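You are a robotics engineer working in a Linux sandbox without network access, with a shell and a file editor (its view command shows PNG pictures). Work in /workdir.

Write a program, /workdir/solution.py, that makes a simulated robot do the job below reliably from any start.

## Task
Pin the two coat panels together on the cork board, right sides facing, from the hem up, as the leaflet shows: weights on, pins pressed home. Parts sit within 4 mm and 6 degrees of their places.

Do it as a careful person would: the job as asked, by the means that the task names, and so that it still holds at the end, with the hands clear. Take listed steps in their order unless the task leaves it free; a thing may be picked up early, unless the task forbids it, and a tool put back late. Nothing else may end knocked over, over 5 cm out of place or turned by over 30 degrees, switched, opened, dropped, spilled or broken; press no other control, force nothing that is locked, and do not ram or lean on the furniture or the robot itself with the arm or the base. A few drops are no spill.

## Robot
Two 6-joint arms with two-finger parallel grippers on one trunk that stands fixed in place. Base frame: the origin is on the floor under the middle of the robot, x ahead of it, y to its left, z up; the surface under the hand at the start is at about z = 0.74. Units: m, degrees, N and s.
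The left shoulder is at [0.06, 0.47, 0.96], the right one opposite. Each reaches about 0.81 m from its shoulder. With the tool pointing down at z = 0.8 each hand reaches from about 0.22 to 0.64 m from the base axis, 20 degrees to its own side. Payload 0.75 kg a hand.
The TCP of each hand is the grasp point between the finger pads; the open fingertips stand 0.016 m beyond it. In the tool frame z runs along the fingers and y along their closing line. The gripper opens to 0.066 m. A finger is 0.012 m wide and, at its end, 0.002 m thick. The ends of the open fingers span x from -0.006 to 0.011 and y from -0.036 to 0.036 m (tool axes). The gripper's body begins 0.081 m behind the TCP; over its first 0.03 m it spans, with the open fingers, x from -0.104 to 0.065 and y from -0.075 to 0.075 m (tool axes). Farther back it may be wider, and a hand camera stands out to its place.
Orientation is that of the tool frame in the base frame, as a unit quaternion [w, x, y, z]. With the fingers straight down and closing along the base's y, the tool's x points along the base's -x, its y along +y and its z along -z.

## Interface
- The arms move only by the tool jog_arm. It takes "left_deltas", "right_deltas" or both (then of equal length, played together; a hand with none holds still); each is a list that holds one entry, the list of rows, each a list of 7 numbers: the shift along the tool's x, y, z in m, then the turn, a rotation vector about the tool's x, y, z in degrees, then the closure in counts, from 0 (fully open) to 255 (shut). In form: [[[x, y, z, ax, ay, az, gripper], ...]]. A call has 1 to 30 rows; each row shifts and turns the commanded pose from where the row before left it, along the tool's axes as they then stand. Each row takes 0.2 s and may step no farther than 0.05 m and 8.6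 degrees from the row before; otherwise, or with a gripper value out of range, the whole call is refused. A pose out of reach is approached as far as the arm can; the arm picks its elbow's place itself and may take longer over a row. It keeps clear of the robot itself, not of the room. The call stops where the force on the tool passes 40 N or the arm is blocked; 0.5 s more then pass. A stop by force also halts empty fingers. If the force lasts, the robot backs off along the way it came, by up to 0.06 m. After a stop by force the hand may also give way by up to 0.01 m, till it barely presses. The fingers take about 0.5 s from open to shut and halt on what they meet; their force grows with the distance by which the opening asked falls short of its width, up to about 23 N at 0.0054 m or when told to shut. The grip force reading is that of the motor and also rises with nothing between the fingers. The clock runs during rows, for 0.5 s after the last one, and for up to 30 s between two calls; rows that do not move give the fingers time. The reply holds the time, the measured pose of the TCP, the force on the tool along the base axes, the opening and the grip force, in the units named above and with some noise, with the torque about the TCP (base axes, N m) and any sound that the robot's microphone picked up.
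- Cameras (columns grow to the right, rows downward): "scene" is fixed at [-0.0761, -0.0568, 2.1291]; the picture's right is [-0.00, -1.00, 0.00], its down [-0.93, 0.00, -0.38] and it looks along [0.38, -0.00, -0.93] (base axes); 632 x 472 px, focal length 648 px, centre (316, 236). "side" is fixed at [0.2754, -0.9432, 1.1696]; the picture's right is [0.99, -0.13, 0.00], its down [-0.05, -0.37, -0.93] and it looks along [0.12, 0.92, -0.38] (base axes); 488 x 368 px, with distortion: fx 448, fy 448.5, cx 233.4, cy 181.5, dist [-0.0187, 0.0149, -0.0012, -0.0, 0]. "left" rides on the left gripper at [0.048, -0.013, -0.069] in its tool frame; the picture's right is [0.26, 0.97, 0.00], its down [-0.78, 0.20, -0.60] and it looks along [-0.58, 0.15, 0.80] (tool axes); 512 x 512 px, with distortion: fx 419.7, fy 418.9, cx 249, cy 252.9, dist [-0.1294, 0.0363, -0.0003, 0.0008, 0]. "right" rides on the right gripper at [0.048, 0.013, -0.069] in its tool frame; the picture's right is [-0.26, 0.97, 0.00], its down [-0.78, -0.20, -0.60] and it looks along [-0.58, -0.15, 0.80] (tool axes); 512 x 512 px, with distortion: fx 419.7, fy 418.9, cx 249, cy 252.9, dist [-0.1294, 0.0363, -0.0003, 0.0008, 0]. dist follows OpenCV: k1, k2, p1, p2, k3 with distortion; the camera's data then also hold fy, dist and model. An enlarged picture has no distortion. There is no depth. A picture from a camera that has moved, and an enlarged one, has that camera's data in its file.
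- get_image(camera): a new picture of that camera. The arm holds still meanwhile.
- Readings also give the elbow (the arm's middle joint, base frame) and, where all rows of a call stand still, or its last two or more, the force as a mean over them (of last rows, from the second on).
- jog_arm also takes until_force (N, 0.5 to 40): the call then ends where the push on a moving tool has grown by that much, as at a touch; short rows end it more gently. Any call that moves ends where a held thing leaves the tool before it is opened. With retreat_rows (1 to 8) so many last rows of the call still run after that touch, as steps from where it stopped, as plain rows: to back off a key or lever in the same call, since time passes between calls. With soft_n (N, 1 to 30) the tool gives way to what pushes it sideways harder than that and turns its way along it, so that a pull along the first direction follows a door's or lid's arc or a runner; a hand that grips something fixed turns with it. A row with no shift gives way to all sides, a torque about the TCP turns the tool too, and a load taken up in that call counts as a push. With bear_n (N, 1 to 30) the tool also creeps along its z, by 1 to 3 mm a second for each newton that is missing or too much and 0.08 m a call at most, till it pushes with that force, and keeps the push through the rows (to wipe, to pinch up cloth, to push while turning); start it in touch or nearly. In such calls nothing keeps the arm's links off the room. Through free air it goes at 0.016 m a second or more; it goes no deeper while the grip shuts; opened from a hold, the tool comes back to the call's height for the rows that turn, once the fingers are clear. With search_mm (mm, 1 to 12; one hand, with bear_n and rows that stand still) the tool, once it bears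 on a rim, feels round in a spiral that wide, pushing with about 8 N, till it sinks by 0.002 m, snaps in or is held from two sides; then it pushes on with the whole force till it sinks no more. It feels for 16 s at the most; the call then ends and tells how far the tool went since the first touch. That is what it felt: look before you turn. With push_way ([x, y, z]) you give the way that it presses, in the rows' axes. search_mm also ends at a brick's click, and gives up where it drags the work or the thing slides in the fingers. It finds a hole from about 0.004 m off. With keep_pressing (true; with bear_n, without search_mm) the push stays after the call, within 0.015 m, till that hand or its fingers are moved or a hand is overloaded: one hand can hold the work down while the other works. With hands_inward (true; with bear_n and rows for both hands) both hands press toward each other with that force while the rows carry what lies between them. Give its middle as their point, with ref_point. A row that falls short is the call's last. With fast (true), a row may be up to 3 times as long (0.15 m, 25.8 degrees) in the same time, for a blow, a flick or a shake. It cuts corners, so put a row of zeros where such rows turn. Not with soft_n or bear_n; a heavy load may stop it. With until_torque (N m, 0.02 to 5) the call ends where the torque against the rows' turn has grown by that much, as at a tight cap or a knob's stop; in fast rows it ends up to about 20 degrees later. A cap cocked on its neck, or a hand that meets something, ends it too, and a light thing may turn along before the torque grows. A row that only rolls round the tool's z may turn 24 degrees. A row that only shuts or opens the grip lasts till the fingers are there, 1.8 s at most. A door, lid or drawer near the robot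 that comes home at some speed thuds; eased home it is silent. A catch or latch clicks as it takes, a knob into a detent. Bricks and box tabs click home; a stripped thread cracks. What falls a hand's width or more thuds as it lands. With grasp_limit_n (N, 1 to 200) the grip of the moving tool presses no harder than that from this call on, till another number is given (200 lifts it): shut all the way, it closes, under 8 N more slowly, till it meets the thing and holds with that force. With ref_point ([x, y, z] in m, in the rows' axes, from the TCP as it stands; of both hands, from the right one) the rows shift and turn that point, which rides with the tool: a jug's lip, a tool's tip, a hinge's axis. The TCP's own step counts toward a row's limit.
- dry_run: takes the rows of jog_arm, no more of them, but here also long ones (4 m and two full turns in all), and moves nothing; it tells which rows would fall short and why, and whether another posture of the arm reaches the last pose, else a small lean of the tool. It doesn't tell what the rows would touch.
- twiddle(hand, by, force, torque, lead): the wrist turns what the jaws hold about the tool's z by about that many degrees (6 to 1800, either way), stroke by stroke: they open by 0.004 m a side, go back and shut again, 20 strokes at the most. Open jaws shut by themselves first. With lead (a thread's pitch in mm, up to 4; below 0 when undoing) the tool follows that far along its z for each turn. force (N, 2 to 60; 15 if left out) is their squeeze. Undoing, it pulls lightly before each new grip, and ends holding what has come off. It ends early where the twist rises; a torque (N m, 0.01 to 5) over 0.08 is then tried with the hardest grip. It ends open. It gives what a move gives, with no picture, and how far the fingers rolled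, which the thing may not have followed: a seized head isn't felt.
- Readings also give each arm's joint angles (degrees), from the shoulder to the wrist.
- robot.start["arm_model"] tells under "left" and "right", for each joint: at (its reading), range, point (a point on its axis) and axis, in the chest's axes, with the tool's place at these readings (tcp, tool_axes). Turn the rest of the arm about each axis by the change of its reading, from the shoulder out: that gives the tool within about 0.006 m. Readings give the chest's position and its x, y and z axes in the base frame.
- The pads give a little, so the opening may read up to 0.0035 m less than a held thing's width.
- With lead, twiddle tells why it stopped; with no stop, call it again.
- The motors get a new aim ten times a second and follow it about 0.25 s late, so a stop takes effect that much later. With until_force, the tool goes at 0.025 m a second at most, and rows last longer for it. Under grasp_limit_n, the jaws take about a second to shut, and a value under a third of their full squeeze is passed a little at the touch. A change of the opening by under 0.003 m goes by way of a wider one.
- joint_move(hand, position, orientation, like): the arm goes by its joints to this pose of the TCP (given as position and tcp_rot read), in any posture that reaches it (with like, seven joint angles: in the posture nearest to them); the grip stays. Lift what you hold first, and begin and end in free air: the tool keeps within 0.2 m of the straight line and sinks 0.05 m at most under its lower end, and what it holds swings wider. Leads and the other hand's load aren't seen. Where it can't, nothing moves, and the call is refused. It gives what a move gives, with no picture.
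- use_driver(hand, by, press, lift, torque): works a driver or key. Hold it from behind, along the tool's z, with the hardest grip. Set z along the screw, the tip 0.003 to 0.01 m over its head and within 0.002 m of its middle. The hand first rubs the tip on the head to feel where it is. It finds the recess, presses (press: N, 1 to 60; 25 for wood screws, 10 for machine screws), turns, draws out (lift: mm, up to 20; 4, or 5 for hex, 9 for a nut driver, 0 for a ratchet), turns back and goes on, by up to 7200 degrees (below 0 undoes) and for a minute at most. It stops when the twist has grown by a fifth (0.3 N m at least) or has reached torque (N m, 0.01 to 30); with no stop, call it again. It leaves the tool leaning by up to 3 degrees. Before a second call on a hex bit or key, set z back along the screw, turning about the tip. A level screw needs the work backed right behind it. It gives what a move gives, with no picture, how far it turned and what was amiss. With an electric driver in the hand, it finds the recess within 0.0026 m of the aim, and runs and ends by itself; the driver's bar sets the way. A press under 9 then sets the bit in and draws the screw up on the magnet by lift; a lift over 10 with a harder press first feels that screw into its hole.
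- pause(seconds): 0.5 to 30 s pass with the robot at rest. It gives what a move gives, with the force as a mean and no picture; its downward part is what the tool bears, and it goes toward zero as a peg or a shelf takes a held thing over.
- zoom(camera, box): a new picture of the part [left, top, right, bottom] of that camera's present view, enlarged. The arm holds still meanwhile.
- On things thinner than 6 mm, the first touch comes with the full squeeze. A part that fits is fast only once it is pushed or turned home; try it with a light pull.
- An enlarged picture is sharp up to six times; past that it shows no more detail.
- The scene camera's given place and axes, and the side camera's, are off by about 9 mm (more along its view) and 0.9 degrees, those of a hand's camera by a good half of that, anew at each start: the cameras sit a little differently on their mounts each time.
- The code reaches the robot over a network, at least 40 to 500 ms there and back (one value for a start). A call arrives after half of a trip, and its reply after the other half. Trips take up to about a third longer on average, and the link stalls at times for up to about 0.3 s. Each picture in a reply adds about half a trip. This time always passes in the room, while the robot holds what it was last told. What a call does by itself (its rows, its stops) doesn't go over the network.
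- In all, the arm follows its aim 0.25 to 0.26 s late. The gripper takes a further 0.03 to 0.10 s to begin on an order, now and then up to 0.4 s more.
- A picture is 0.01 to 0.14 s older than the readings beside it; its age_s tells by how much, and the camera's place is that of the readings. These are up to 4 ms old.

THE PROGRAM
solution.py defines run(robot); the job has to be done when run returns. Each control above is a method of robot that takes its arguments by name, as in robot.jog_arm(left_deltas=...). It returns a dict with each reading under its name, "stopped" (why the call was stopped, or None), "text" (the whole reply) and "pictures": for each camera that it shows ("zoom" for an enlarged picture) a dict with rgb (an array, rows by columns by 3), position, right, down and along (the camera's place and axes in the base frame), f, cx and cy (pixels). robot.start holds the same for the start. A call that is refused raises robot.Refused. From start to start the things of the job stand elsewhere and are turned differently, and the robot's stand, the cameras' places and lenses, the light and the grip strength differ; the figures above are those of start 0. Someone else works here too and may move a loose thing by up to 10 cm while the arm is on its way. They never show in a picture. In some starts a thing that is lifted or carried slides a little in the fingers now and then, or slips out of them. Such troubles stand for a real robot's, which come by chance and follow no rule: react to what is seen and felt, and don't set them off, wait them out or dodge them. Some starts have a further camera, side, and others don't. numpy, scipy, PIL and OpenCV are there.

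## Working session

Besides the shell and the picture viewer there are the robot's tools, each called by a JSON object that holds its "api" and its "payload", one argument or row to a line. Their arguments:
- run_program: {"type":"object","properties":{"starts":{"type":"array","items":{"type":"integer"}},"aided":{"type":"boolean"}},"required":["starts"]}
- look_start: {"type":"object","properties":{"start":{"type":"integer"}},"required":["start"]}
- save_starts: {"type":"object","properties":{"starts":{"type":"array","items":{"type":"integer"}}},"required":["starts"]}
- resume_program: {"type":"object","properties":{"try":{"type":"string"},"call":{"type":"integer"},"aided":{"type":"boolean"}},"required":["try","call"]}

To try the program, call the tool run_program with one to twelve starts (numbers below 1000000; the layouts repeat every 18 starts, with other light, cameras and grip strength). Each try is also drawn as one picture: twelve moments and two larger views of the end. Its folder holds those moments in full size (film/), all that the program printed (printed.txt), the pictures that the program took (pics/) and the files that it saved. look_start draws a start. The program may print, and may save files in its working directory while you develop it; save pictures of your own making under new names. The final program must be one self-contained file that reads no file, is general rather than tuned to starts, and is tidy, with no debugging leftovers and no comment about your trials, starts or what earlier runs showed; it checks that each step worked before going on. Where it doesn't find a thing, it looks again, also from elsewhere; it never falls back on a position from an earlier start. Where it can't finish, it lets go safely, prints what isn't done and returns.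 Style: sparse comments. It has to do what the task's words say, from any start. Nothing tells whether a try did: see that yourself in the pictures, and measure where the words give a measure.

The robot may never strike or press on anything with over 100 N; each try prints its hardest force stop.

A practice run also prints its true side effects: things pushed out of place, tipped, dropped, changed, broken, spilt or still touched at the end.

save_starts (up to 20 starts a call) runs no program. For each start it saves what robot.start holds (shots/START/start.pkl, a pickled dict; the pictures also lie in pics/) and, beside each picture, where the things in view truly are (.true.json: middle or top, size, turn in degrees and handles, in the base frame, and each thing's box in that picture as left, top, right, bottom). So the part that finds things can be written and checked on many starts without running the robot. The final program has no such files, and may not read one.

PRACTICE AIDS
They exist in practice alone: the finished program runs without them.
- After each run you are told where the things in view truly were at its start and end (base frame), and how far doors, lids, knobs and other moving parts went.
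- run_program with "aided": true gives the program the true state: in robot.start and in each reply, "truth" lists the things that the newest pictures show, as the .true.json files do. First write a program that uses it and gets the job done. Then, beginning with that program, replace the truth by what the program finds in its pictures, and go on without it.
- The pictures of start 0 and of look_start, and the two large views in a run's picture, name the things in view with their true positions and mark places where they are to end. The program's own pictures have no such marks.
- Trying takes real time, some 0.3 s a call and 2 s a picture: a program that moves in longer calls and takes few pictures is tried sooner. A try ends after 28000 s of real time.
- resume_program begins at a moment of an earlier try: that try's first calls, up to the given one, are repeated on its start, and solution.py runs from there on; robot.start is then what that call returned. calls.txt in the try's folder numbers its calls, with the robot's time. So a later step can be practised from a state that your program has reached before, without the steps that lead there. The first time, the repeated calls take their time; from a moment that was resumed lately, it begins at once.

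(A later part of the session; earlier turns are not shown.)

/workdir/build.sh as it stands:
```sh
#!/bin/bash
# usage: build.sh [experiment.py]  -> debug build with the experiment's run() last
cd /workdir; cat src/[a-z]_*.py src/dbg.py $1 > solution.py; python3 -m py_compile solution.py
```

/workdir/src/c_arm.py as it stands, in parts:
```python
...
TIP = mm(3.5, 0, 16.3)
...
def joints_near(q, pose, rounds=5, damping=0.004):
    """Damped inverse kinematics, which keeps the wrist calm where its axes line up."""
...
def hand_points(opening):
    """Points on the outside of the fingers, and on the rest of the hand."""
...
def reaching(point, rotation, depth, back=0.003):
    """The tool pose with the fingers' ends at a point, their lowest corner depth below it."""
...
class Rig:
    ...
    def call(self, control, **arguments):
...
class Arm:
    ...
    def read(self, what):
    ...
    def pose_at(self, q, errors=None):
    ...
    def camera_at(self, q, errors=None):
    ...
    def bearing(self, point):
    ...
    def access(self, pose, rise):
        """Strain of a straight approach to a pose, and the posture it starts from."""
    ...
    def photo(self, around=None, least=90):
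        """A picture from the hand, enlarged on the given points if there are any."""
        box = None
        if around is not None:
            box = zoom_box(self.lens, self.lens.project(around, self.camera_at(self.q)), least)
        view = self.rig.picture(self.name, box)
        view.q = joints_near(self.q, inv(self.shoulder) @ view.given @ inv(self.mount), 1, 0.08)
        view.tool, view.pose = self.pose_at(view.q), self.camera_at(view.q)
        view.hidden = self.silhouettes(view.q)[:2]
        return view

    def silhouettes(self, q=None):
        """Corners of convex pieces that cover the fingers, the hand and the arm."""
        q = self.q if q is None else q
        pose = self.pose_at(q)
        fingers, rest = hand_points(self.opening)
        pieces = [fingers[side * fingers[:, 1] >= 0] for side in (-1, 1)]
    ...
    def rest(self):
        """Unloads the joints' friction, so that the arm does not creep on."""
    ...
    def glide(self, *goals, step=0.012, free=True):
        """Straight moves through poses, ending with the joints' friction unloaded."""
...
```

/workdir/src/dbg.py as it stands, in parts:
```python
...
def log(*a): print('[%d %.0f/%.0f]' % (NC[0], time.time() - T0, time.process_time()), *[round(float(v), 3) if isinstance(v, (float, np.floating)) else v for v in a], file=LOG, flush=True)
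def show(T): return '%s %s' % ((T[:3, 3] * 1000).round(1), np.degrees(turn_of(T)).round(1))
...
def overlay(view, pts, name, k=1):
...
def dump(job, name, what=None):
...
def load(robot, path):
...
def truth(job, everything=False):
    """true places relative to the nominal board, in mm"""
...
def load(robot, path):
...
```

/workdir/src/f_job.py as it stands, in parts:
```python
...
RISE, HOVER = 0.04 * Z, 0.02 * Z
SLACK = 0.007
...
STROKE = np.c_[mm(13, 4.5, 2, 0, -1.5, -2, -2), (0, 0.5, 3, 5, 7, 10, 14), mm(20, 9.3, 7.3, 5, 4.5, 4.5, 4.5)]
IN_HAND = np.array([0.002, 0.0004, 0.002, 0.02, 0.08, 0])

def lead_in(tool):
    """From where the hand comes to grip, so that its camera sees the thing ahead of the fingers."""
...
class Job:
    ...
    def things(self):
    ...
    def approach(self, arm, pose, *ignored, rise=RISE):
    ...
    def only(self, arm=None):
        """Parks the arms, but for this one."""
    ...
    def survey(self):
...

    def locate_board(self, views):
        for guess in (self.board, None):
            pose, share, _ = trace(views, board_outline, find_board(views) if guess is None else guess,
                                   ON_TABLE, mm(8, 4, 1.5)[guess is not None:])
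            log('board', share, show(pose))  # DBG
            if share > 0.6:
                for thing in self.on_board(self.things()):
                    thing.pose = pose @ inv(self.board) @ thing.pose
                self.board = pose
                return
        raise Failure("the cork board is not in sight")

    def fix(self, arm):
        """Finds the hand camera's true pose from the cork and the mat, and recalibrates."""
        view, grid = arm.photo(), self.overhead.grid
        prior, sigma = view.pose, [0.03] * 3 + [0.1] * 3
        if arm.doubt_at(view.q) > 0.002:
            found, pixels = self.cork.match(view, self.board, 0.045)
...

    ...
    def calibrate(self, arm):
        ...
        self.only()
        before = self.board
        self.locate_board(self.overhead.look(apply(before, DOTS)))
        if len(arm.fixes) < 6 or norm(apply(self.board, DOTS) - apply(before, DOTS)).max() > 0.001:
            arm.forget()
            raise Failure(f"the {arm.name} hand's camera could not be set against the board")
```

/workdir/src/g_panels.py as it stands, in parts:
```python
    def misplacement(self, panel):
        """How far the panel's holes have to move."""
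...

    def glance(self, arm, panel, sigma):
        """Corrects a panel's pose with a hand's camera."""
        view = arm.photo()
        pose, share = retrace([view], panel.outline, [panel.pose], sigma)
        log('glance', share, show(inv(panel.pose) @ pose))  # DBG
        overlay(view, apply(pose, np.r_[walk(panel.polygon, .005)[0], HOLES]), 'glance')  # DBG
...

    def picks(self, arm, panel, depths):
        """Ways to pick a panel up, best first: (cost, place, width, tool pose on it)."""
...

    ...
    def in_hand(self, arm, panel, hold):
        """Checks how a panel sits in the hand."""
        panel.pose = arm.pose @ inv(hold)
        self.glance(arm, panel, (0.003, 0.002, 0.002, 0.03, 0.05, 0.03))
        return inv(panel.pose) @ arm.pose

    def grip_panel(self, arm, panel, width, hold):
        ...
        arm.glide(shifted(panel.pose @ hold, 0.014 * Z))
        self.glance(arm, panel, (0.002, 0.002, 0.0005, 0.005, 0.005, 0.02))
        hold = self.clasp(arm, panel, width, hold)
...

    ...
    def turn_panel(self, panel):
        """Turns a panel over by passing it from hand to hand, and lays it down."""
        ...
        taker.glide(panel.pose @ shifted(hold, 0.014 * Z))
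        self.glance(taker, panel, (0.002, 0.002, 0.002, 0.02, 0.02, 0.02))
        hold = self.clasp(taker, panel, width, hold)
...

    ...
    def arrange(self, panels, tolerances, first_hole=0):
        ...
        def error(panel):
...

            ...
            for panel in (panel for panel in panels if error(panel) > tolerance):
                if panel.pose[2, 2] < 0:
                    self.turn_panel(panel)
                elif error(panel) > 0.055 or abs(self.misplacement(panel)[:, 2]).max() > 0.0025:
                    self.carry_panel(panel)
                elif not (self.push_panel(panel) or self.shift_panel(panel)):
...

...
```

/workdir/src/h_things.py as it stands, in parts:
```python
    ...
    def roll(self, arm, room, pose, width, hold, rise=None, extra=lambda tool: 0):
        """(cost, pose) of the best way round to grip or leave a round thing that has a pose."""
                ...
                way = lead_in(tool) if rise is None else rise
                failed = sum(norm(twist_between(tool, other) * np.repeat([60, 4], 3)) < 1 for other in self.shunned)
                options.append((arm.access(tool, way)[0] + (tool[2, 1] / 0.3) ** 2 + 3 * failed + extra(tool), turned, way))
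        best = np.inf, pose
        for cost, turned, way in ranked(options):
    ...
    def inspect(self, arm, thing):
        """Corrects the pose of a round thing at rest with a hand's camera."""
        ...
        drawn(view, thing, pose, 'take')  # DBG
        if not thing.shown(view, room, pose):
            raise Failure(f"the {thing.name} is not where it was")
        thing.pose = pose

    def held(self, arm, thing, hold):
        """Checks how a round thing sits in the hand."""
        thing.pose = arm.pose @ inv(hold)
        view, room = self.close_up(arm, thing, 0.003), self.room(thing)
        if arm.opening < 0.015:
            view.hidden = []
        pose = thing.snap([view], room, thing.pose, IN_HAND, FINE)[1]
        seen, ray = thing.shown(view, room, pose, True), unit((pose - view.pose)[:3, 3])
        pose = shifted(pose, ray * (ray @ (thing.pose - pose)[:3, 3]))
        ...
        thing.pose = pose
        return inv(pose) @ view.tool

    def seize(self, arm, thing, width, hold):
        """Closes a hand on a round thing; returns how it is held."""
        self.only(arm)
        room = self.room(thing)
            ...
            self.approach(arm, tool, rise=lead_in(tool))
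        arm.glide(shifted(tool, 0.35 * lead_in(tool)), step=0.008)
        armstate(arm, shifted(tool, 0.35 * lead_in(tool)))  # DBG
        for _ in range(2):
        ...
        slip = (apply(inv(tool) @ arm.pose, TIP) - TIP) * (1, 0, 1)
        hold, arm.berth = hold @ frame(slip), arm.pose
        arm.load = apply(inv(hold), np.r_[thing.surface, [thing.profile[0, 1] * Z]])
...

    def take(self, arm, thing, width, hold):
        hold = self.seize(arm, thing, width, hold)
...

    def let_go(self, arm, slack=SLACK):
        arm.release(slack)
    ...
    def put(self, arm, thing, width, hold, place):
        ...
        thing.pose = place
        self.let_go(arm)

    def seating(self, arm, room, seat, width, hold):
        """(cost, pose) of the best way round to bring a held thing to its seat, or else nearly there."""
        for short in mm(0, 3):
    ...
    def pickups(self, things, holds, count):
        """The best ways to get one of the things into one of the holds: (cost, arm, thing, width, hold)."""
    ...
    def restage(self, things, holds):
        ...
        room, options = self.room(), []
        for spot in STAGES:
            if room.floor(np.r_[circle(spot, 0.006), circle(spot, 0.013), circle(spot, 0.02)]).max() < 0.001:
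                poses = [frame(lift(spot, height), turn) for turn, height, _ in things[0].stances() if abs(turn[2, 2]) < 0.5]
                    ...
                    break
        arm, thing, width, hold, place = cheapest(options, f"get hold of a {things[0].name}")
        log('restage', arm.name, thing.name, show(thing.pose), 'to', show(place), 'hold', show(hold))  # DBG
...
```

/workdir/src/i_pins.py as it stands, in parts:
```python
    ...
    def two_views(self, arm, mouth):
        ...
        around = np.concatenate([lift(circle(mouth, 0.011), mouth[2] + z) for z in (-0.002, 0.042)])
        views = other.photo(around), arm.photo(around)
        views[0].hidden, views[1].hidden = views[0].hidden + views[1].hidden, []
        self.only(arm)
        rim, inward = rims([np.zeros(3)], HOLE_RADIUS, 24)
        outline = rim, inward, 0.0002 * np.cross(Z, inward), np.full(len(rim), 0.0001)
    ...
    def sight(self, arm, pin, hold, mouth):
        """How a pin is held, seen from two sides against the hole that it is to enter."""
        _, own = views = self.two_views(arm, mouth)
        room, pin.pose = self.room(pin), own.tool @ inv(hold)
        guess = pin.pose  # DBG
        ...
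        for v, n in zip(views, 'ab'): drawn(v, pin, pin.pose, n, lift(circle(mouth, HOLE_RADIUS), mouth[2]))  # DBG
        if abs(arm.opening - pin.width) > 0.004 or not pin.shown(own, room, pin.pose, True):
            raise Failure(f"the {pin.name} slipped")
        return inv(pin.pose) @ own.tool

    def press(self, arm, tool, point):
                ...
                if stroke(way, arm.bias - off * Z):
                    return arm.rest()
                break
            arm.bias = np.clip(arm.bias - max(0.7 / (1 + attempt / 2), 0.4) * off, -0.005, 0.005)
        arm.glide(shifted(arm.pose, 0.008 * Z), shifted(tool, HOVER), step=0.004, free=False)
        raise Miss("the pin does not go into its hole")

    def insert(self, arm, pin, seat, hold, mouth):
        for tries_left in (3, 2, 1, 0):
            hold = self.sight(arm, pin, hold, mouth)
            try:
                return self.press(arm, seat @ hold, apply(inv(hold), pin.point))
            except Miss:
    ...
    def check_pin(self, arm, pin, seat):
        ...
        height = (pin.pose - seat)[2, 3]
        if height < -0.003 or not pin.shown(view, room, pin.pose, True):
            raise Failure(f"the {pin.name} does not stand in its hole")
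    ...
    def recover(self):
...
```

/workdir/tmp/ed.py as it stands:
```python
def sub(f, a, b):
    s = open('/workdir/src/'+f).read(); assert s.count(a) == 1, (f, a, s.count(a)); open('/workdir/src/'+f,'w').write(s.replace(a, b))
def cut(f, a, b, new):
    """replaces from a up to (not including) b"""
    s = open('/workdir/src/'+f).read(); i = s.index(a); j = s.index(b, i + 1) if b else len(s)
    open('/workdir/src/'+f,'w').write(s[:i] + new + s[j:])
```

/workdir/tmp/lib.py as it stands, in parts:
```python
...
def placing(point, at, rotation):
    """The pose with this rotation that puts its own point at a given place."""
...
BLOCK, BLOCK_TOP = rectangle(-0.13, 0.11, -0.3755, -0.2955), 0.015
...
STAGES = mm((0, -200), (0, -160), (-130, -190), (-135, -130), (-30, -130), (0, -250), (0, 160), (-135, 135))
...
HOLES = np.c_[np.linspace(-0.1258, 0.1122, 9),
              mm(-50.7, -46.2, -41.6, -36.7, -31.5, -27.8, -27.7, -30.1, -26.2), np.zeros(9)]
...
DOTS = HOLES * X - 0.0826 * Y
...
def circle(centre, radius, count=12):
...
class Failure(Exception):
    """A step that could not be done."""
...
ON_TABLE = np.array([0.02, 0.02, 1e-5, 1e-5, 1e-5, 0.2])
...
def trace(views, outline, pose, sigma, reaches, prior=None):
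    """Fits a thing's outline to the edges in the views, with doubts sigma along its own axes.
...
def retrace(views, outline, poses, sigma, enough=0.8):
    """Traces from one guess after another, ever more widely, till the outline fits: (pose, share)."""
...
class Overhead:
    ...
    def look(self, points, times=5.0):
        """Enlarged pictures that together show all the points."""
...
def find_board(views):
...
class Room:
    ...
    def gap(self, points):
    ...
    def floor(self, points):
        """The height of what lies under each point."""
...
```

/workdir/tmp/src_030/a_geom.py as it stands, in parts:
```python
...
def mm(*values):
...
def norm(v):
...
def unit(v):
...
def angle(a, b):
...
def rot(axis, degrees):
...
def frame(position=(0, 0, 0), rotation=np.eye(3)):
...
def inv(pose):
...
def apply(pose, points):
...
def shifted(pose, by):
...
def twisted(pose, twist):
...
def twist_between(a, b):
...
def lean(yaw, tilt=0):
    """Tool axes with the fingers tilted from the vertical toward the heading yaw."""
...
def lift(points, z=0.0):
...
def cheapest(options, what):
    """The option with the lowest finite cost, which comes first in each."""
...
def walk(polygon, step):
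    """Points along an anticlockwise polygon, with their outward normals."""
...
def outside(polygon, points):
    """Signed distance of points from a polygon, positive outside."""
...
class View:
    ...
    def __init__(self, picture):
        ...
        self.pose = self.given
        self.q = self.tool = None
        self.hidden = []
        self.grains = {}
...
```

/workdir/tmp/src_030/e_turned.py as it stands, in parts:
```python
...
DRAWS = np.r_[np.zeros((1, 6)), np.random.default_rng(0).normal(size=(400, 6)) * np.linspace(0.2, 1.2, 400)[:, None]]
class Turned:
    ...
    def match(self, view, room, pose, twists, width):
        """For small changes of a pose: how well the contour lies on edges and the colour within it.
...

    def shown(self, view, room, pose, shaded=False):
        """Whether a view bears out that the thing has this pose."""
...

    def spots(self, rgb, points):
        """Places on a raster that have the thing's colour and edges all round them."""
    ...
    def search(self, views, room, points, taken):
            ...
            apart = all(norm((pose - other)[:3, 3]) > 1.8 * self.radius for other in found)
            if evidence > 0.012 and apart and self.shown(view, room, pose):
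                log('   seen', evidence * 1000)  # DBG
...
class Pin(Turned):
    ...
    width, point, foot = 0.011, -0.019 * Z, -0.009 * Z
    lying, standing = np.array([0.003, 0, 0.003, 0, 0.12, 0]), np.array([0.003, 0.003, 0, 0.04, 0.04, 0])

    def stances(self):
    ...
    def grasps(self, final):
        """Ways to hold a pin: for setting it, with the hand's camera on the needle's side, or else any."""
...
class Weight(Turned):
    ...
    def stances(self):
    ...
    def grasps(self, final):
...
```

View /workdir/tmp/m.png

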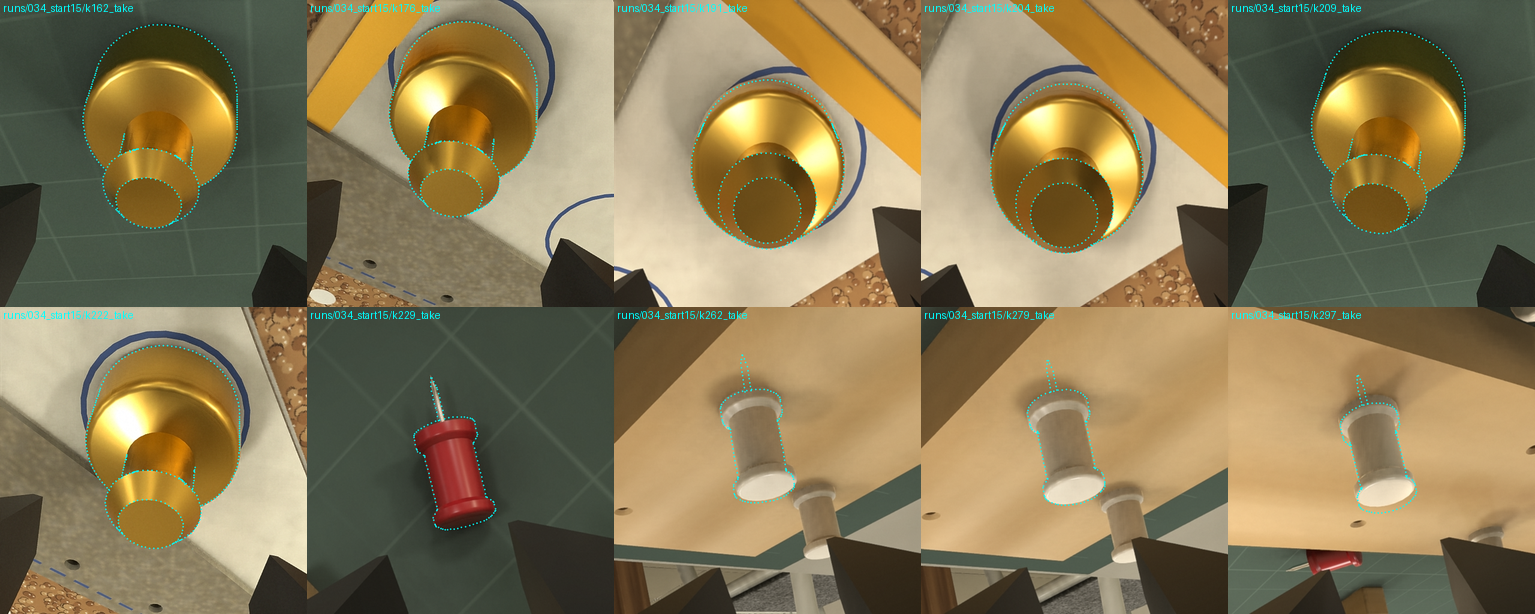

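```bash
cd /workdir && W=150 ./R 034_start15 159 222 "fix|cheapest|seen|board|dump|shown|NOTE|loose|narrow|wide|TRUTH"
```

```text
159 STEP 4 lay the narrow panel True clock 290.0
159 fetch left brass weight 0.232 tilt 20.0 h -7.759
162 inspect brass weight [100.17 341.2 14.] now [-0.16 -0.64 0.] 0.0
163 l miss [0.8 -0.7 1.5] 0.3 F [-1 -1 -1] o 38.7
164 l miss [0.8 -1. 0.8] 0.4 F [0 0 -2] o 38.7
165 l miss [-1.1 1.2 -0.3] 0.6 F [-3 1 0] o 38.7
166 l miss [0.6 0.5 0.5] 0.3 F [-2 2 0] o 30.5
168 held [-0.3 0.5 -0.3] [-0.3 0.4 0.] 0.03
171 held [-1.9 -0.8 -2.2] [0.5 0.3 -0.] 0.03
172 l miss [0.8 -1.2 2.8] 0.4 F [0 1 -3] o 30.5
173 l miss [0.5 -1.8 1.7] 0.4 F [0 -1 -1] o 30.5
176 inspect brass weight [-114.79 24.81 32.] now [1.25 -3.61 -0.] 0.0
176 FAILURE the weight is not on its ring
188 fetch right brass weight 0.047 tilt 0.0 h -8.0
191 inspect brass weight [-113.51 21.38 32.] now [-0.05 0.06 -0.] 0.0
192 r miss [-1.1 -0.5 0.7] 0.3 F [-3 -5 -2] o 39.0
193 r miss [0.1 -1.1 0.4] 0.4 F [-3 -4 0] o 39.0
194 r miss [0.2 -0.6 0.6] 0.3 F [2 2 0] o 30.5
196 held [0. -0.7 0.1] [0.3 0.3 -0.] 0.03
199 held [-0.9 -0.7 -0.3] [-0. 0. 0.] 0.03
200 r miss [0.1 -1.3 1.8] 0.3 F [1 2 -2] o 30.5
201 r miss [0.8 -0.2 0.3] 0.2 F [0 -1 -3] o 30.5
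204 inspect brass weight [-114.74 24.84 32.] now [1.11 -1.24 -0.01] 0.0
204 WEIGHT [1.11 -1.24 -0.01] 0.0
204 STEP 5 set weight 1 True clock 369.5
204 fetch left brass weight 0.264 tilt 20.0 h -7.759
209 inspect brass weight [-81.89 370.18 14.] now [-0.49 -0.73 0.] 0.0
210 l miss [0.9 -1.1 -0.2] 0.3 F [-1 -1 -2] o 38.5
211 l miss [0.5 0.3 -0.6] 0.1 F [0 0 -1] o 38.5
212 l miss [-0.2 0.6 -0.7] 0.3 F [-3 1 0] o 30.5
214 held [-0.3 0.7 -0.3] [0.2 -0.2 0.] 0.03
217 held [0. -0.6 -0.1] [0. 0.5 -0.] 0.03
218 l miss [0.4 1. 2.2] 0.3 F [4 -7 -1] o 30.5
219 l miss [0.2 0.1 0.7] 0.1 F [1 -4 0] o 30.5
222 inspect brass weight [-51.75 15.8 32.] now [-0.07 -0.08 -0.01] 0.0
222 WEIGHT [-0.07 -0.08 -0.01] 0.0
222 STEP 6 set weight 2 True clock 404.1
```

```bash
cd /workdir && cp -r src tmp/src_042 && cat > tmp/e43.py <<'EOF'
import sys; sys.path.insert(0, '/workdir/tmp')
from ed import *
sub('c_arm.py', """        view.tool, view.pose = self.pose_at(view.q), self.camera_at(view.q)
        view.hidden = self.silhouettes(view.q)[:2]
        return view

    def silhouettes(self, q=None):
        \"\"\"Corners of convex pieces that cover the fingers, the hand and the arm.\"\"\"
        q = self.q if q is None else q
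        pose = self.pose_at(q)
""", """        self.cached = self.rig.reading, q
        view.pose, view.hidden = self.camera_at(q), self.silhouettes()[:2]
        return view

    def silhouettes(self):
        \"\"\"Corners of convex pieces that cover the fingers, the hand and the arm.\"\"\"
        q, pose = self.q, self.pose
""")
sub('c_arm.py', "        view.q = joints_near(", "        q = joints_near(")
sub('a_geom.py', "        self.q = self.tool = None\n", "")
s = open('/workdir/src/f_job.py').read().replace('view.q', 'arm.q'); open('/workdir/src/f_job.py', 'w').write(s)

# panels
cut('g_panels.py', "    def glance(self", "    def picks(", '''    def glance(self, view, panel, sigma):
        """Corrects a panel's pose with a picture from a hand."""
        pose, share = retrace([view], panel.outline, [panel.pose], sigma)
        log('glance', share, show(inv(panel.pose) @ pose))  # DBG
        overlay(view, apply(pose, np.r_[walk(panel.polygon, .005)[0], HOLES]), 'glance')  # DBG
        if share < 0.4:
            raise Failure(f"the {panel.name} is not where it was")
        panel.pose = pose

''')
sub('g_panels.py', """        panel.pose = arm.pose @ inv(hold)
        self.glance(arm, panel, (0.003""", """        view = arm.photo()
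        panel.pose = arm.pose @ inv(hold)
        self.glance(view, panel, (0.003""")
sub('g_panels.py', "self.glance(arm, panel, (0.002", "self.glance(arm.photo(), panel, (0.002")
sub('g_panels.py', "self.glance(taker, panel,", "self.glance(taker.photo(), panel,")
sub('g_panels.py', """  # DBG
        self.let_go(arm)

    def put_panel""", """  # DBG
        arm.rest()
        self.let_go(arm, 0.012)

    def put_panel""")
sub('g_panels.py', """                if panel.pose[2, 2] < 0:
                    self.turn_panel(panel)
                elif error(panel) > 0.055 or abs(self.misplacement(panel)[:, 2]).max() > 0.0025:
""", """                astray = error(panel) > 0.055 or abs(self.misplacement(panel)[:, 2]).max() > 0.0025
                if panel.pose[2, 2] < 0 and not self.placed:
                    self.turn_panel(panel)
                elif astray and not self.placed:
""")

# things
sub('h_things.py', """        if arm.opening < 0.015:
            view.hidden = []
        pose = thing.snap""", """        if arm.opening < 0.015:
            view.hidden = []
        thing.pose = arm.pose @ inv(hold)
        pose = thing.snap""")
sub('h_things.py', "        return inv(pose) @ view.tool", "        return inv(pose) @ arm.pose")
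sub('h_things.py', "thing.shown(view, room, pose, True), unit", "thing.shown(view, room, pose), unit")
sub('h_things.py', """        if not thing.shown(view, room, pose):
            raise""", """        if not thing.shown(view, room, pose, 0.42, 0.15):
            self.shunned.append(shifted(arm.pose, -lead_in(arm.pose)))
            raise""")
sub('h_things.py', """                failed = sum(norm(twist_between(tool, other) * np.repeat([60, 4], 3)) < 1 for other in self.shunned)
                options.append((arm.access(tool, way)[0] + (tool[2, 1] / 0.3) ** 2 + 3 * failed + extra(tool), turned, way))
""", """                failed = sum(2 + 2 * (norm(twist_between(tool, other)[3:]) < 0.25)
                             for other in self.shunned if norm(apply(tool, TIP) - apply(other, TIP)) < 0.012)
                options.append((arm.access(tool, way)[0] + (tool[2, 1] / 0.3) ** 2 + failed + extra(tool), turned, way))
""")
cut('e_turned.py', "    def shown(", "    def spots(", '''    def shown(self, view, room, pose, edged=0.33, tinted=0.0):
        """Whether a view bears out that the thing has this pose."""
        fitting, coloured, count = self.match(view, room, pose, DRAWS * np.repeat([0.0004, 0], 3), 0.00035)
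        log('   shown', self.name, fitting.max(), coloured[fitting.argmax()], count, show(pose), pose[:3, 2])  # DBG
        return count > 25 and fitting.max() > edged and coloured[fitting.argmax()] >= tinted

''')
sub('e_turned.py', "self.shown(view, room, pose):", "self.shown(view, room, pose, 0.42, 0.55):")
sub('i_pins.py', """        views = other.photo(around), arm.photo(around)
        views[0].hidden, views[1].hidden = views[0].hidden + views[1].hidden, []
        self.only(arm)
""", """        views = other.photo(around), arm.photo(around)
        views[0].hidden, views[1].hidden = views[0].hidden + views[1].hidden, []
""")
sub('i_pins.py', "self.room(pin), own.tool @ inv(hold)", "self.room(pin), arm.pose @ inv(hold)")
sub('i_pins.py', "not pin.shown(own, room, pin.pose, True)", "not pin.shown(own, room, pin.pose)")
sub('i_pins.py', "inv(pin.pose) @ own.tool", "inv(pin.pose) @ arm.pose")
sub('i_pins.py', "not pin.shown(view, room, pin.pose, True)", "not pin.shown(view, room, pin.pose)")
sub('i_pins.py', """            hold = self.sight(arm, pin, hold, mouth)
""", """            hold = self.sight(arm, pin, hold, mouth)
            self.only(arm)
""")

# the kit as one body
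cut('f_job.py', "    def locate_board(", "    def fix(", '''    def locate_board(self, views):
        """Finds the board; where the kit has slid, the working frame goes along. Returns how far it slid."""
        for guess in (self.board, None):
            pose, share, _ = trace(views, board_outline, find_board(views) if guess is None else guess,
                                   ON_TABLE, mm(8, 4, 1.5)[guess is not None:])
            log('board', share, show(pose))  # DBG
            if share > 0.6:
                self.board = pose if self.board is None else self.board
                back = self.board @ inv(pose)
                for view in (self.overhead.lens, *views):
                    view.pose = back @ view.pose
                for arm in self.arms:
                    arm.stand = twisted(back @ arm.base, -arm.errors[:6])
                return norm(apply(pose, DOTS) - apply(self.board, DOTS)).max()
        raise Failure("the cork board is not in sight")

''')
sub('f_job.py', """        before = self.board
        self.locate_board(self.overhead.look(apply(before, DOTS)))
        if len(arm.fixes) < 6 or norm(apply(self.board, DOTS) - apply(before, DOTS)).max() > 0.001:
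""", """        if self.locate_board(self.overhead.look(apply(self.board, DOTS))) > 0.001 or len(arm.fixes) < 6:
""")

# stuck pins
cut('h_things.py', "    def take(self", "    def let_go(", '''    def tug(self, arm, tool, seconds=0):
        """Pulls lightly upward from a pose; tells whether the hand came along."""
        for height in TUGS:
            arm.glide(shifted(tool, height * Z), step=0.003, free=False)
            if seconds:
                self.rig.call("pause", seconds=seconds)
            log('   tug', (apply(arm.pose, TIP) - apply(tool, TIP)) * 1000, arm.read('force'), arm.opening * 1000)  # DBG
            if (apply(arm.pose, TIP) - apply(tool, TIP))[2] < height - 0.004:
                return False
        return True

    def levers(self, arm, pin):
        """Ways to lever a stuck pin out along the block's grain: (cost, tool pose on it, arc of poses)."""
        room, foot = self.room(pin), apply(pin.pose, pin.foot)
        if pin.pose[2, 2] < 0.5:
            ways = [(0, arm.pose, unit(lift(pin.pose[:3, 2])), 40)]
        else:
            ways = [(side * (foot[1] - BLOCK[:, 1].mean()) / 0.015 + (tilt / 25) ** 2,
                     reaching(foot, lean(0, tilt), 0), side * Y, 63) for side in (-1, 1) for tilt in (0, 10, 20, 30)]
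        for cost, tool, toward, most in ways:
            pivot = frame(foot + 0.007 * toward * (pin.pose[2, 2] > 0.5))
            arc = [pivot @ frame(rotation=rot(np.cross(Z, toward), most * part)) @ inv(pivot) @ tool for part in LEVER]
            hand = apply(shifted(arc[-3], 0.005 * Z), hand_points(pin.width)[1])
            cost += max(arm.access(pose, 0.01 * Z)[0] for pose in arc) + (max(0.008 - room.gap(hand), 0) / 0.005) ** 2
            log('   lever', toward, angle(tool[:3, 2], -Z), cost, room.gap(hand) * 1000)  # DBG
            yield cost, arc

    def pry(self, arm, pin, hold):
        """Rolls the hand slowly over till a stuck pin comes out of the block; returns how it is held."""
        arc, = cheapest(self.levers(arm, pin), f"free the {pin.name}")
        if pin.pose[2, 2] > 0.5:
            self.let_go(arm)
            self.approach(arm, arc[0])
            hold = self.close_on(arm, pin, pin.width, arc[0])
        berth, arm.berth = arm.berth, None
        if not any(self.tug(arm, pose, 6) for pose in arc[1:]):
            self.let_go(arm, 0.012)
            raise Failure(f"the {pin.name} does not come out of the block")
        arm.berth = shifted(berth, 0.01 * Z)
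        return hold

    def free_spots(self):
        room = self.room()
        return [spot for spot in STAGES
                if room.floor(np.concatenate([circle(spot, radius) for radius in mm(6, 13, 20)])).max() < 0.001]

    def take(self, arm, thing, width, hold):
        hold = self.seize(arm, thing, width, hold)
        in_block = isinstance(thing, Pin) and outside(BLOCK, apply(thing.pose, thing.point))[0] < 0.003
        if in_block and not (self.tug(arm, arm.berth) or self.tug(arm, arm.berth, 2)):
            self.shunned.append(arm.berth)
            hold, room = self.pry(arm, thing, hold), self.room(thing)
            places = [(k - tilt / 20, frame(lift(spot, height), rot(Z, arm.bearing(lift(spot))) @ rot(Y, -tilt)))
                      for k, spot in enumerate(self.free_spots()) for tilt, height in Pin.slants]
            arm.berth = cheapest([self.roll(arm, room, place, width + SLACK, hold, RISE, lambda _: cost)
                                  for cost, place in places], f"put the {thing.name} down")[0] @ hold
            raise Failure(f"the {thing.name} was stuck in the block")
        arm.glide(shifted(arm.berth, RISE), step=0.008)
        return self.held(arm, thing, hold)

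''')
sub('h_things.py', """        arm.glide(shifted(tool, 0.35 * lead_in(tool)), step=0.008)
""", """        thing.pose = pose
        return self.close_on(arm, thing, width, tool)

    def close_on(self, arm, thing, width, tool):
        \"\"\"Closes a hand on a round thing; returns how it is held.\"\"\"
        arm.glide(shifted(tool, 0.35 * lead_in(tool)), step=0.008)
""")
sub('h_things.py', """    def seize(self, arm, thing, width, hold):
        \"\"\"Closes a hand on a round thing; returns how it is held.\"\"\"
""", """    def seize(self, arm, thing, width, hold):
""")
sub('h_things.py', "hold, arm.berth = hold @ frame(slip), arm.pose", "hold, arm.berth = inv(thing.pose) @ tool @ frame(slip), arm.pose")
cut('h_things.py', "        for spot in STAGES:\n", "        arm, thing, width, hold, place = cheapest", '''        for spot in self.free_spots():
            poses = [frame(lift(spot, height), turn) for turn, height, _ in things[0].stances() if abs(turn[2, 2]) < 0.5]
            seconds = self.pickups([type(things[0])("", pose) for pose in poses], holds, 8)
            options += [(cost + then + self.roll(arm, room, staged.pose, width + SLACK, hold, RISE)[0],
                         arm, thing, width, hold, staged.pose)
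                        for cost, arm, thing, width, hold in firsts for then, _, staged, _, _ in seconds]
            if any(option[0] < firsts[0][0] + holds[0][0] + 4 for option in options):
                break
''')
sub('e_turned.py', """    lying, standing = np.array""", """    slants = (90, 0.0055), (55, 0.012), (45, 0.0145), (35, 0.0165), (25, 0.018)
    lying, standing = np.array""")
sub('f_job.py', "IN_HAND = ", "TUGS, LEVER = mm(9, 18), (0, 0.25, 0.5, 0.7, 0.8, 0.88, 0.94, 1)\nIN_HAND = ")
EOF
python3 tmp/e43.py && cat > exp/pry.py <<'EOF'
START = '035_start17'
WEDGED = mm((36,-342),(-14,-371),(94,-298),(-56,-290),(-14,-340),(37,-294),(19,-308),(-14,-333))
def wedged(job):
    return min((t for t in job.loose if isinstance(t, Pin)), key=lambda t: norm((WEDGED - t.pose[:2, 3]) * (3, 1)).min())
def run(robot):
    if START: job = load(robot, '/workdir/runs/%s/step2.pkl' % START)
    else:
        job = Job(robot); job.survey(); job.calibrate(job.right); dump(job, 'step2')
    def take(pin):
        holds = [(c + 5 * (not f), job.right, w, h) for f in (True, False) for c, w, h in pin.grasps(f)]
        try: job.take(*job.pickups([pin], holds, 1)[0][1:]); log('TAKEN')
        except Failure as e: log('FAILURE', e)
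    pin = wedged(job)
    take(pin); job.recover(); truth(job, True)
    for p in [t for t in job.loose if isinstance(t, Pin) and t.pose[2, 2] > .9][:1]: take(p)
    log('END')
EOF
./build.sh exp/pry.py; grep -n "\.tool\b\|view\.q" src/*.py
```

```text
(no output)
```

{"api": "resume_program", "payload": {
  "try": "035_start17",
  "call": 54,
  "aided": true
}}

```text
start 17: the program ran to its end; ended at 315 s after 73 calls; force stops 0; side effects: seam pin is still touched; picture: runs/043_start17/film.png
truly, at the start (base frame, m): trial side panel middle [0.443, 0.276, 0.764], turned -90.0 degrees; trial front panel middle [0.443, -0.129, 0.764], turned 90.0 degrees; brass cloth weight middle [0.381, 0.512, 0.761], turned -91.0 degrees; brass cloth weight middle [0.518, 0.386, 0.765], turned 139.0 degrees; push pin middle [0.301, -0.239, 0.754], turned -26.0 degrees; push pin middle [0.363, -0.344, 0.754], turned -60.0 degrees; push pin middle [0.377, -0.219, 0.754], turned -16.0 degrees; push pin middle [0.45, -0.37, 0.754], turned -102.0 degrees; push pin middle [0.426, -0.273, 0.768], turned 17.0 degrees; push pin middle [0.497, -0.358, 0.754], turned -143.0 degrees; push pin middle [0.48, -0.253, 0.768], turned -90.0 degrees; push pin middle [0.566, -0.363, 0.754], turned -37.0 degrees; push pin middle [0.584, -0.223, 0.754], turned 111.0 degrees; pinning board middle [0.44, 0.06, 0.761], turned -90.0 degrees; seam kit board middle [0.44, 0.06, 0.752], turned -90.0 degrees
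truly, at the end (base frame, m): trial side panel middle [0.441, 0.275, 0.764], turned -90.0 degrees; trial front panel middle [0.438, -0.13, 0.764], turned 90.0 degrees; brass cloth weight middle [0.381, 0.512, 0.761], turned -92.0 degrees; brass cloth weight middle [0.517, 0.384, 0.765], turned 139.0 degrees; push pin middle [0.296, -0.24, 0.755], turned -26.0 degrees; push pin middle [0.357, -0.345, 0.755], turned -61.0 degrees; push pin middle [0.372, -0.22, 0.755], turned -16.0 degrees; push pin middle [0.419, -0.275, 0.787], turned 9.0 degrees; push pin middle [0.491, -0.358, 0.755], turned -143.0 degrees; push pin middle [0.473, -0.254, 0.768], turned -91.0 degrees; push pin middle [0.56, -0.366, 0.755], turned -37.0 degrees; push pin middle [0.578, -0.225, 0.755], turned 111.0 degrees; seam kit board middle [0.436, 0.059, 0.752], turned -90.0 degrees; pinning board middle [0.436, 0.059, 0.761], turned -90.0 degrees
```

```bash
cd /workdir && ./L "lever|tug|FAIL|TAKEN|TRUTH|loose|STOP|NOTE|REFU|miss" | cut -c1-260
```

```text
58 r miss [-1. 1.1 0.6] 0.3 F [-2 0 0] o 17.5
59 r miss [0.8 0.7 -0.5] 0.1 F [1 0 -3] o 17.5
60 r miss [1.7 -0.1 0.6] 0.6 F [3 1 0] o 10.2
61 tug [-2.36 -0.41 0.51] [4.2, 3.0, -10.6] 9.6
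63 tug [-3.56 -0.78 1.01] [4.5, 4.0, -9.0] 9.6
63 lever [-0. -1. -0.] 0.0 0.184 15.989
63 lever [-0. -1. -0.] 10.0 0.513 13.75
63 lever [-0. -1. -0.] 20.0 1.052 8.245
63 lever [-0. -1. -0.] 30.0 2.684 3.014
63 lever [0. 1. 0.] 0.0 2.955 0.312
63 lever [0. 1. 0.] 10.0 2.792 0.561
63 lever [0. 1. 0.] 20.0 2.849 1.405
63 lever [0. 1. 0.] 30.0 4.326 0.628
69 r miss [-0.9 -2.4 -0.3] 0.3 F [-2 -2 -2] o 16.8
70 r miss [-0.5 0.3 1.1] 0.3 F [-3 0 3] o 16.8
71 r miss [0.9 -0.4 1.2] 0.2 F [-3 -1 -1] o 16.8
72 r miss [2.4 -2.3 1.2] 0.3 F [-2 -3 -1] o 9.9
74 tug [2.01 -3.32 2.31] [5.9, -0.5, -9.5] 9.2
75 STOPPED jog_arm stopped in row 5 (right hand): the held thing left the tool; the commanded 
76 tug [6.66 -2.86 3.82] [-1.4, -0.3, 0.1] 4.0
78 tug [5.5 4.12 16.96] [-1.2, -0.6, -1.5] 4.0
80 tug [5.74 3.42 26.27] [-0.2, -0.3, -1.2] 4.0
80 FAILURE the red pin was stuck in the block
94 loose b[78 326 14]^ b[-59 451 10]^ r[-140 -305 6] r[150 -281 6] r[-14 -332 24]^ w[-63 -284 5] w[56 -413 6] w[-81 -407 5] w[5 -428 6] w[124 -428 5] w[40 -313 24]^
95 TRUTH side [1 265 12] 0/0 front [-2 -140 12] 180/180 b[-59 502 9]/26 b[77 374 13]/0 p[-144 -250 3]/90 p[-83 -355 3]/90 p[-67 -230 3]/90 p[3 -380 3]/90 p[-21 -283 16]/1 p[52 -369 3]/90 p[34 -264 16]/0 p[120 -376 3]/90 p[139 -235 3]/90
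99 r miss [0.4 -0.1 -0.6] 0.3 F [7 2 -2] o 18.2
100 r miss [-1. -1.1 -1.5] 0.3 F [5 1 -1] o 18.2
101 r miss [-0.9 -0.4 0.3] 0.4 F [-5 0 -1] o 18.2
102 r miss [-0.8 -0.7 0.3] 0.3 F [-6 -2 0] o 9.9
103 tug [-0.09 0.01 0.43] [12.5, 5.1, -10.2] 9.9
105 tug [-0.21 -0.09 0.54] [9.9, 3.2, -8.0] 9.9
105 lever [-0. -1. -0.] 0.0 0.189 16.299
105 lever [-0. -1. -0.] 10.0 0.523 13.678
105 lever [-0. -1. -0.] 20.0 1.004 8.197
105 lever [-0. -1. -0.] 30.0 2.708 2.983
105 lever [0. 1. 0.] 0.0 2.905 0.204
105 lever [0. 1. 0.] 10.0 2.813 0.53
105 lever [0. 1. 0.] 20.0 2.866 1.374
105 lever [0. 1. 0.] 30.0 4.368 0.597
110 r miss [1.5 -0.2 0.1] 0.3 F [3 1 0] o 17.2
111 r miss [-0.8 0.5 1.1] 0.3 F [2 1 7] o 17.5
112 r miss [-0.6 0.5 1.1] 0.1 F [1 1 6] o 17.2
113 r miss [-0. -1.3 1.5] 0.4 F [0 -2 2] o 9.9
115 tug [-0.49 -2.16 2.22] [6.7, 2.2, -7.6] 9.9
117 tug [-0.74 -3.02 2.5] [3.3, -0.3, -6.6] 9.9
119 tug [-1.14 -3.68 2.47] [2.1, -1.1, -6.9] 9.9
121 tug [-0.93 -3.9 2.32] [-0.8, -1.9, -5.1] 9.9
123 tug [-1.24 -3.37 3.83] [0.2, -2.0, -1.6] 9.9
125 tug [-1.8 -0.51 7.44] [1.1, 0.4, -0.9] 9.9
127 tug [-1.22 0.54 17.55] [0.0, 0.1, -1.0] 9.9
127 FAILURE the red pin was stuck in the block
```

```bash
cd /workdir && cat > tmp/e44.py <<'EOF'
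import sys; sys.path.insert(0, '/workdir/tmp')
from ed import *
cut('h_things.py', "    def tug(self", "    def free_spots(", '''    def tug(self, arm, tool, heights, seconds=0):
        """Pulls lightly upward from a pose; tells whether the hand came along."""
        for height in heights:
            arm.glide(shifted(tool, height * Z), step=0.003, free=False)
            if seconds:
                self.rig.call("pause", seconds=seconds)
            log('   tug', (apply(arm.pose, TIP) - apply(tool, TIP)) * 1000, arm.read('force'), arm.opening * 1000)  # DBG
            if (apply(arm.pose, TIP) - apply(tool, TIP))[2] < height - 0.004:
                return False
        return True

    def levers(self, arm, pin):
        """Ways to lever a stuck pin out across the block: (cost, arc of tool poses)."""
        room, foot = self.room(pin), apply(pin.pose, pin.foot)
        if pin.pose[2, 2] < 0.5:
            ways = [(0, arm.pose, foot, 40 * unit(lift(pin.pose[:3, 2])))]
        else:
            ways = [(side * (foot[1] - BLOCK[:, 1].mean()) / 0.015 + (tilt / 25) ** 2, reaching(foot, lean(0, tilt), 0),
                     foot + 0.007 * side * Y, 63 * side * Y) for side in (-1, 1) for tilt in (0, 10, 20, 30)]
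        for cost, tool, pivot, toward in ways:
            arc = [placing(pivot, pivot, rot(np.cross(Z, toward), part)) @ tool for part in LEVER]
            gap = room.gap(apply(arc[-3], hand_points(pin.width)[1]))
            cost += max(arm.access(pose, 0.01 * Z)[0] for pose in arc) + (max(0.003 - gap, 0) / 0.005) ** 2
            log('   lever', toward, angle(tool[:3, 2], -Z), cost, gap * 1000)  # DBG
            yield cost, arc

    def pry(self, arm, pin, hold):
        """Rolls the hand slowly over till a stuck pin comes out of the block; returns how it is held."""
        arc, = cheapest(self.levers(arm, pin), f"free the {pin.name}")
        if pin.pose[2, 2] > 0.5:
            self.let_go(arm)
            self.approach(arm, arc[0], rise=lead_in(arc[0]))
            self.inspect(arm, pin)
            arc, = cheapest(self.levers(arm, pin), f"free the {pin.name}")
            hold = self.close_on(arm, pin, pin.width, arc[0])
        arm.berth = None
        if not any(self.tug(arm, pose, mm(9, 18), 6) for pose in arc[1:]):
            self.let_go(arm, 0.012)
            raise Failure(f"the {pin.name} does not come out of the block")
        return hold

''')
sub('h_things.py', "not (self.tug(arm, arm.berth) or self.tug(arm, arm.berth, 2)):", "not any(self.tug(arm, arm.berth, mm(5.5, 12)) for _ in range(2)):")
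sub('f_job.py', "TUGS, LEVER = mm(9, 18), (0, 0.25, 0.5, 0.7, 0.8, 0.88, 0.94, 1)", "LEVER = 0, 0.25, 0.5, 0.7, 0.8, 0.88, 0.94, 1")
EOF
python3 tmp/e44.py && sed -i "s/^START = .*/START = None/" exp/pry.py && ./build.sh exp/pry.py
```

```text
(no output)
```

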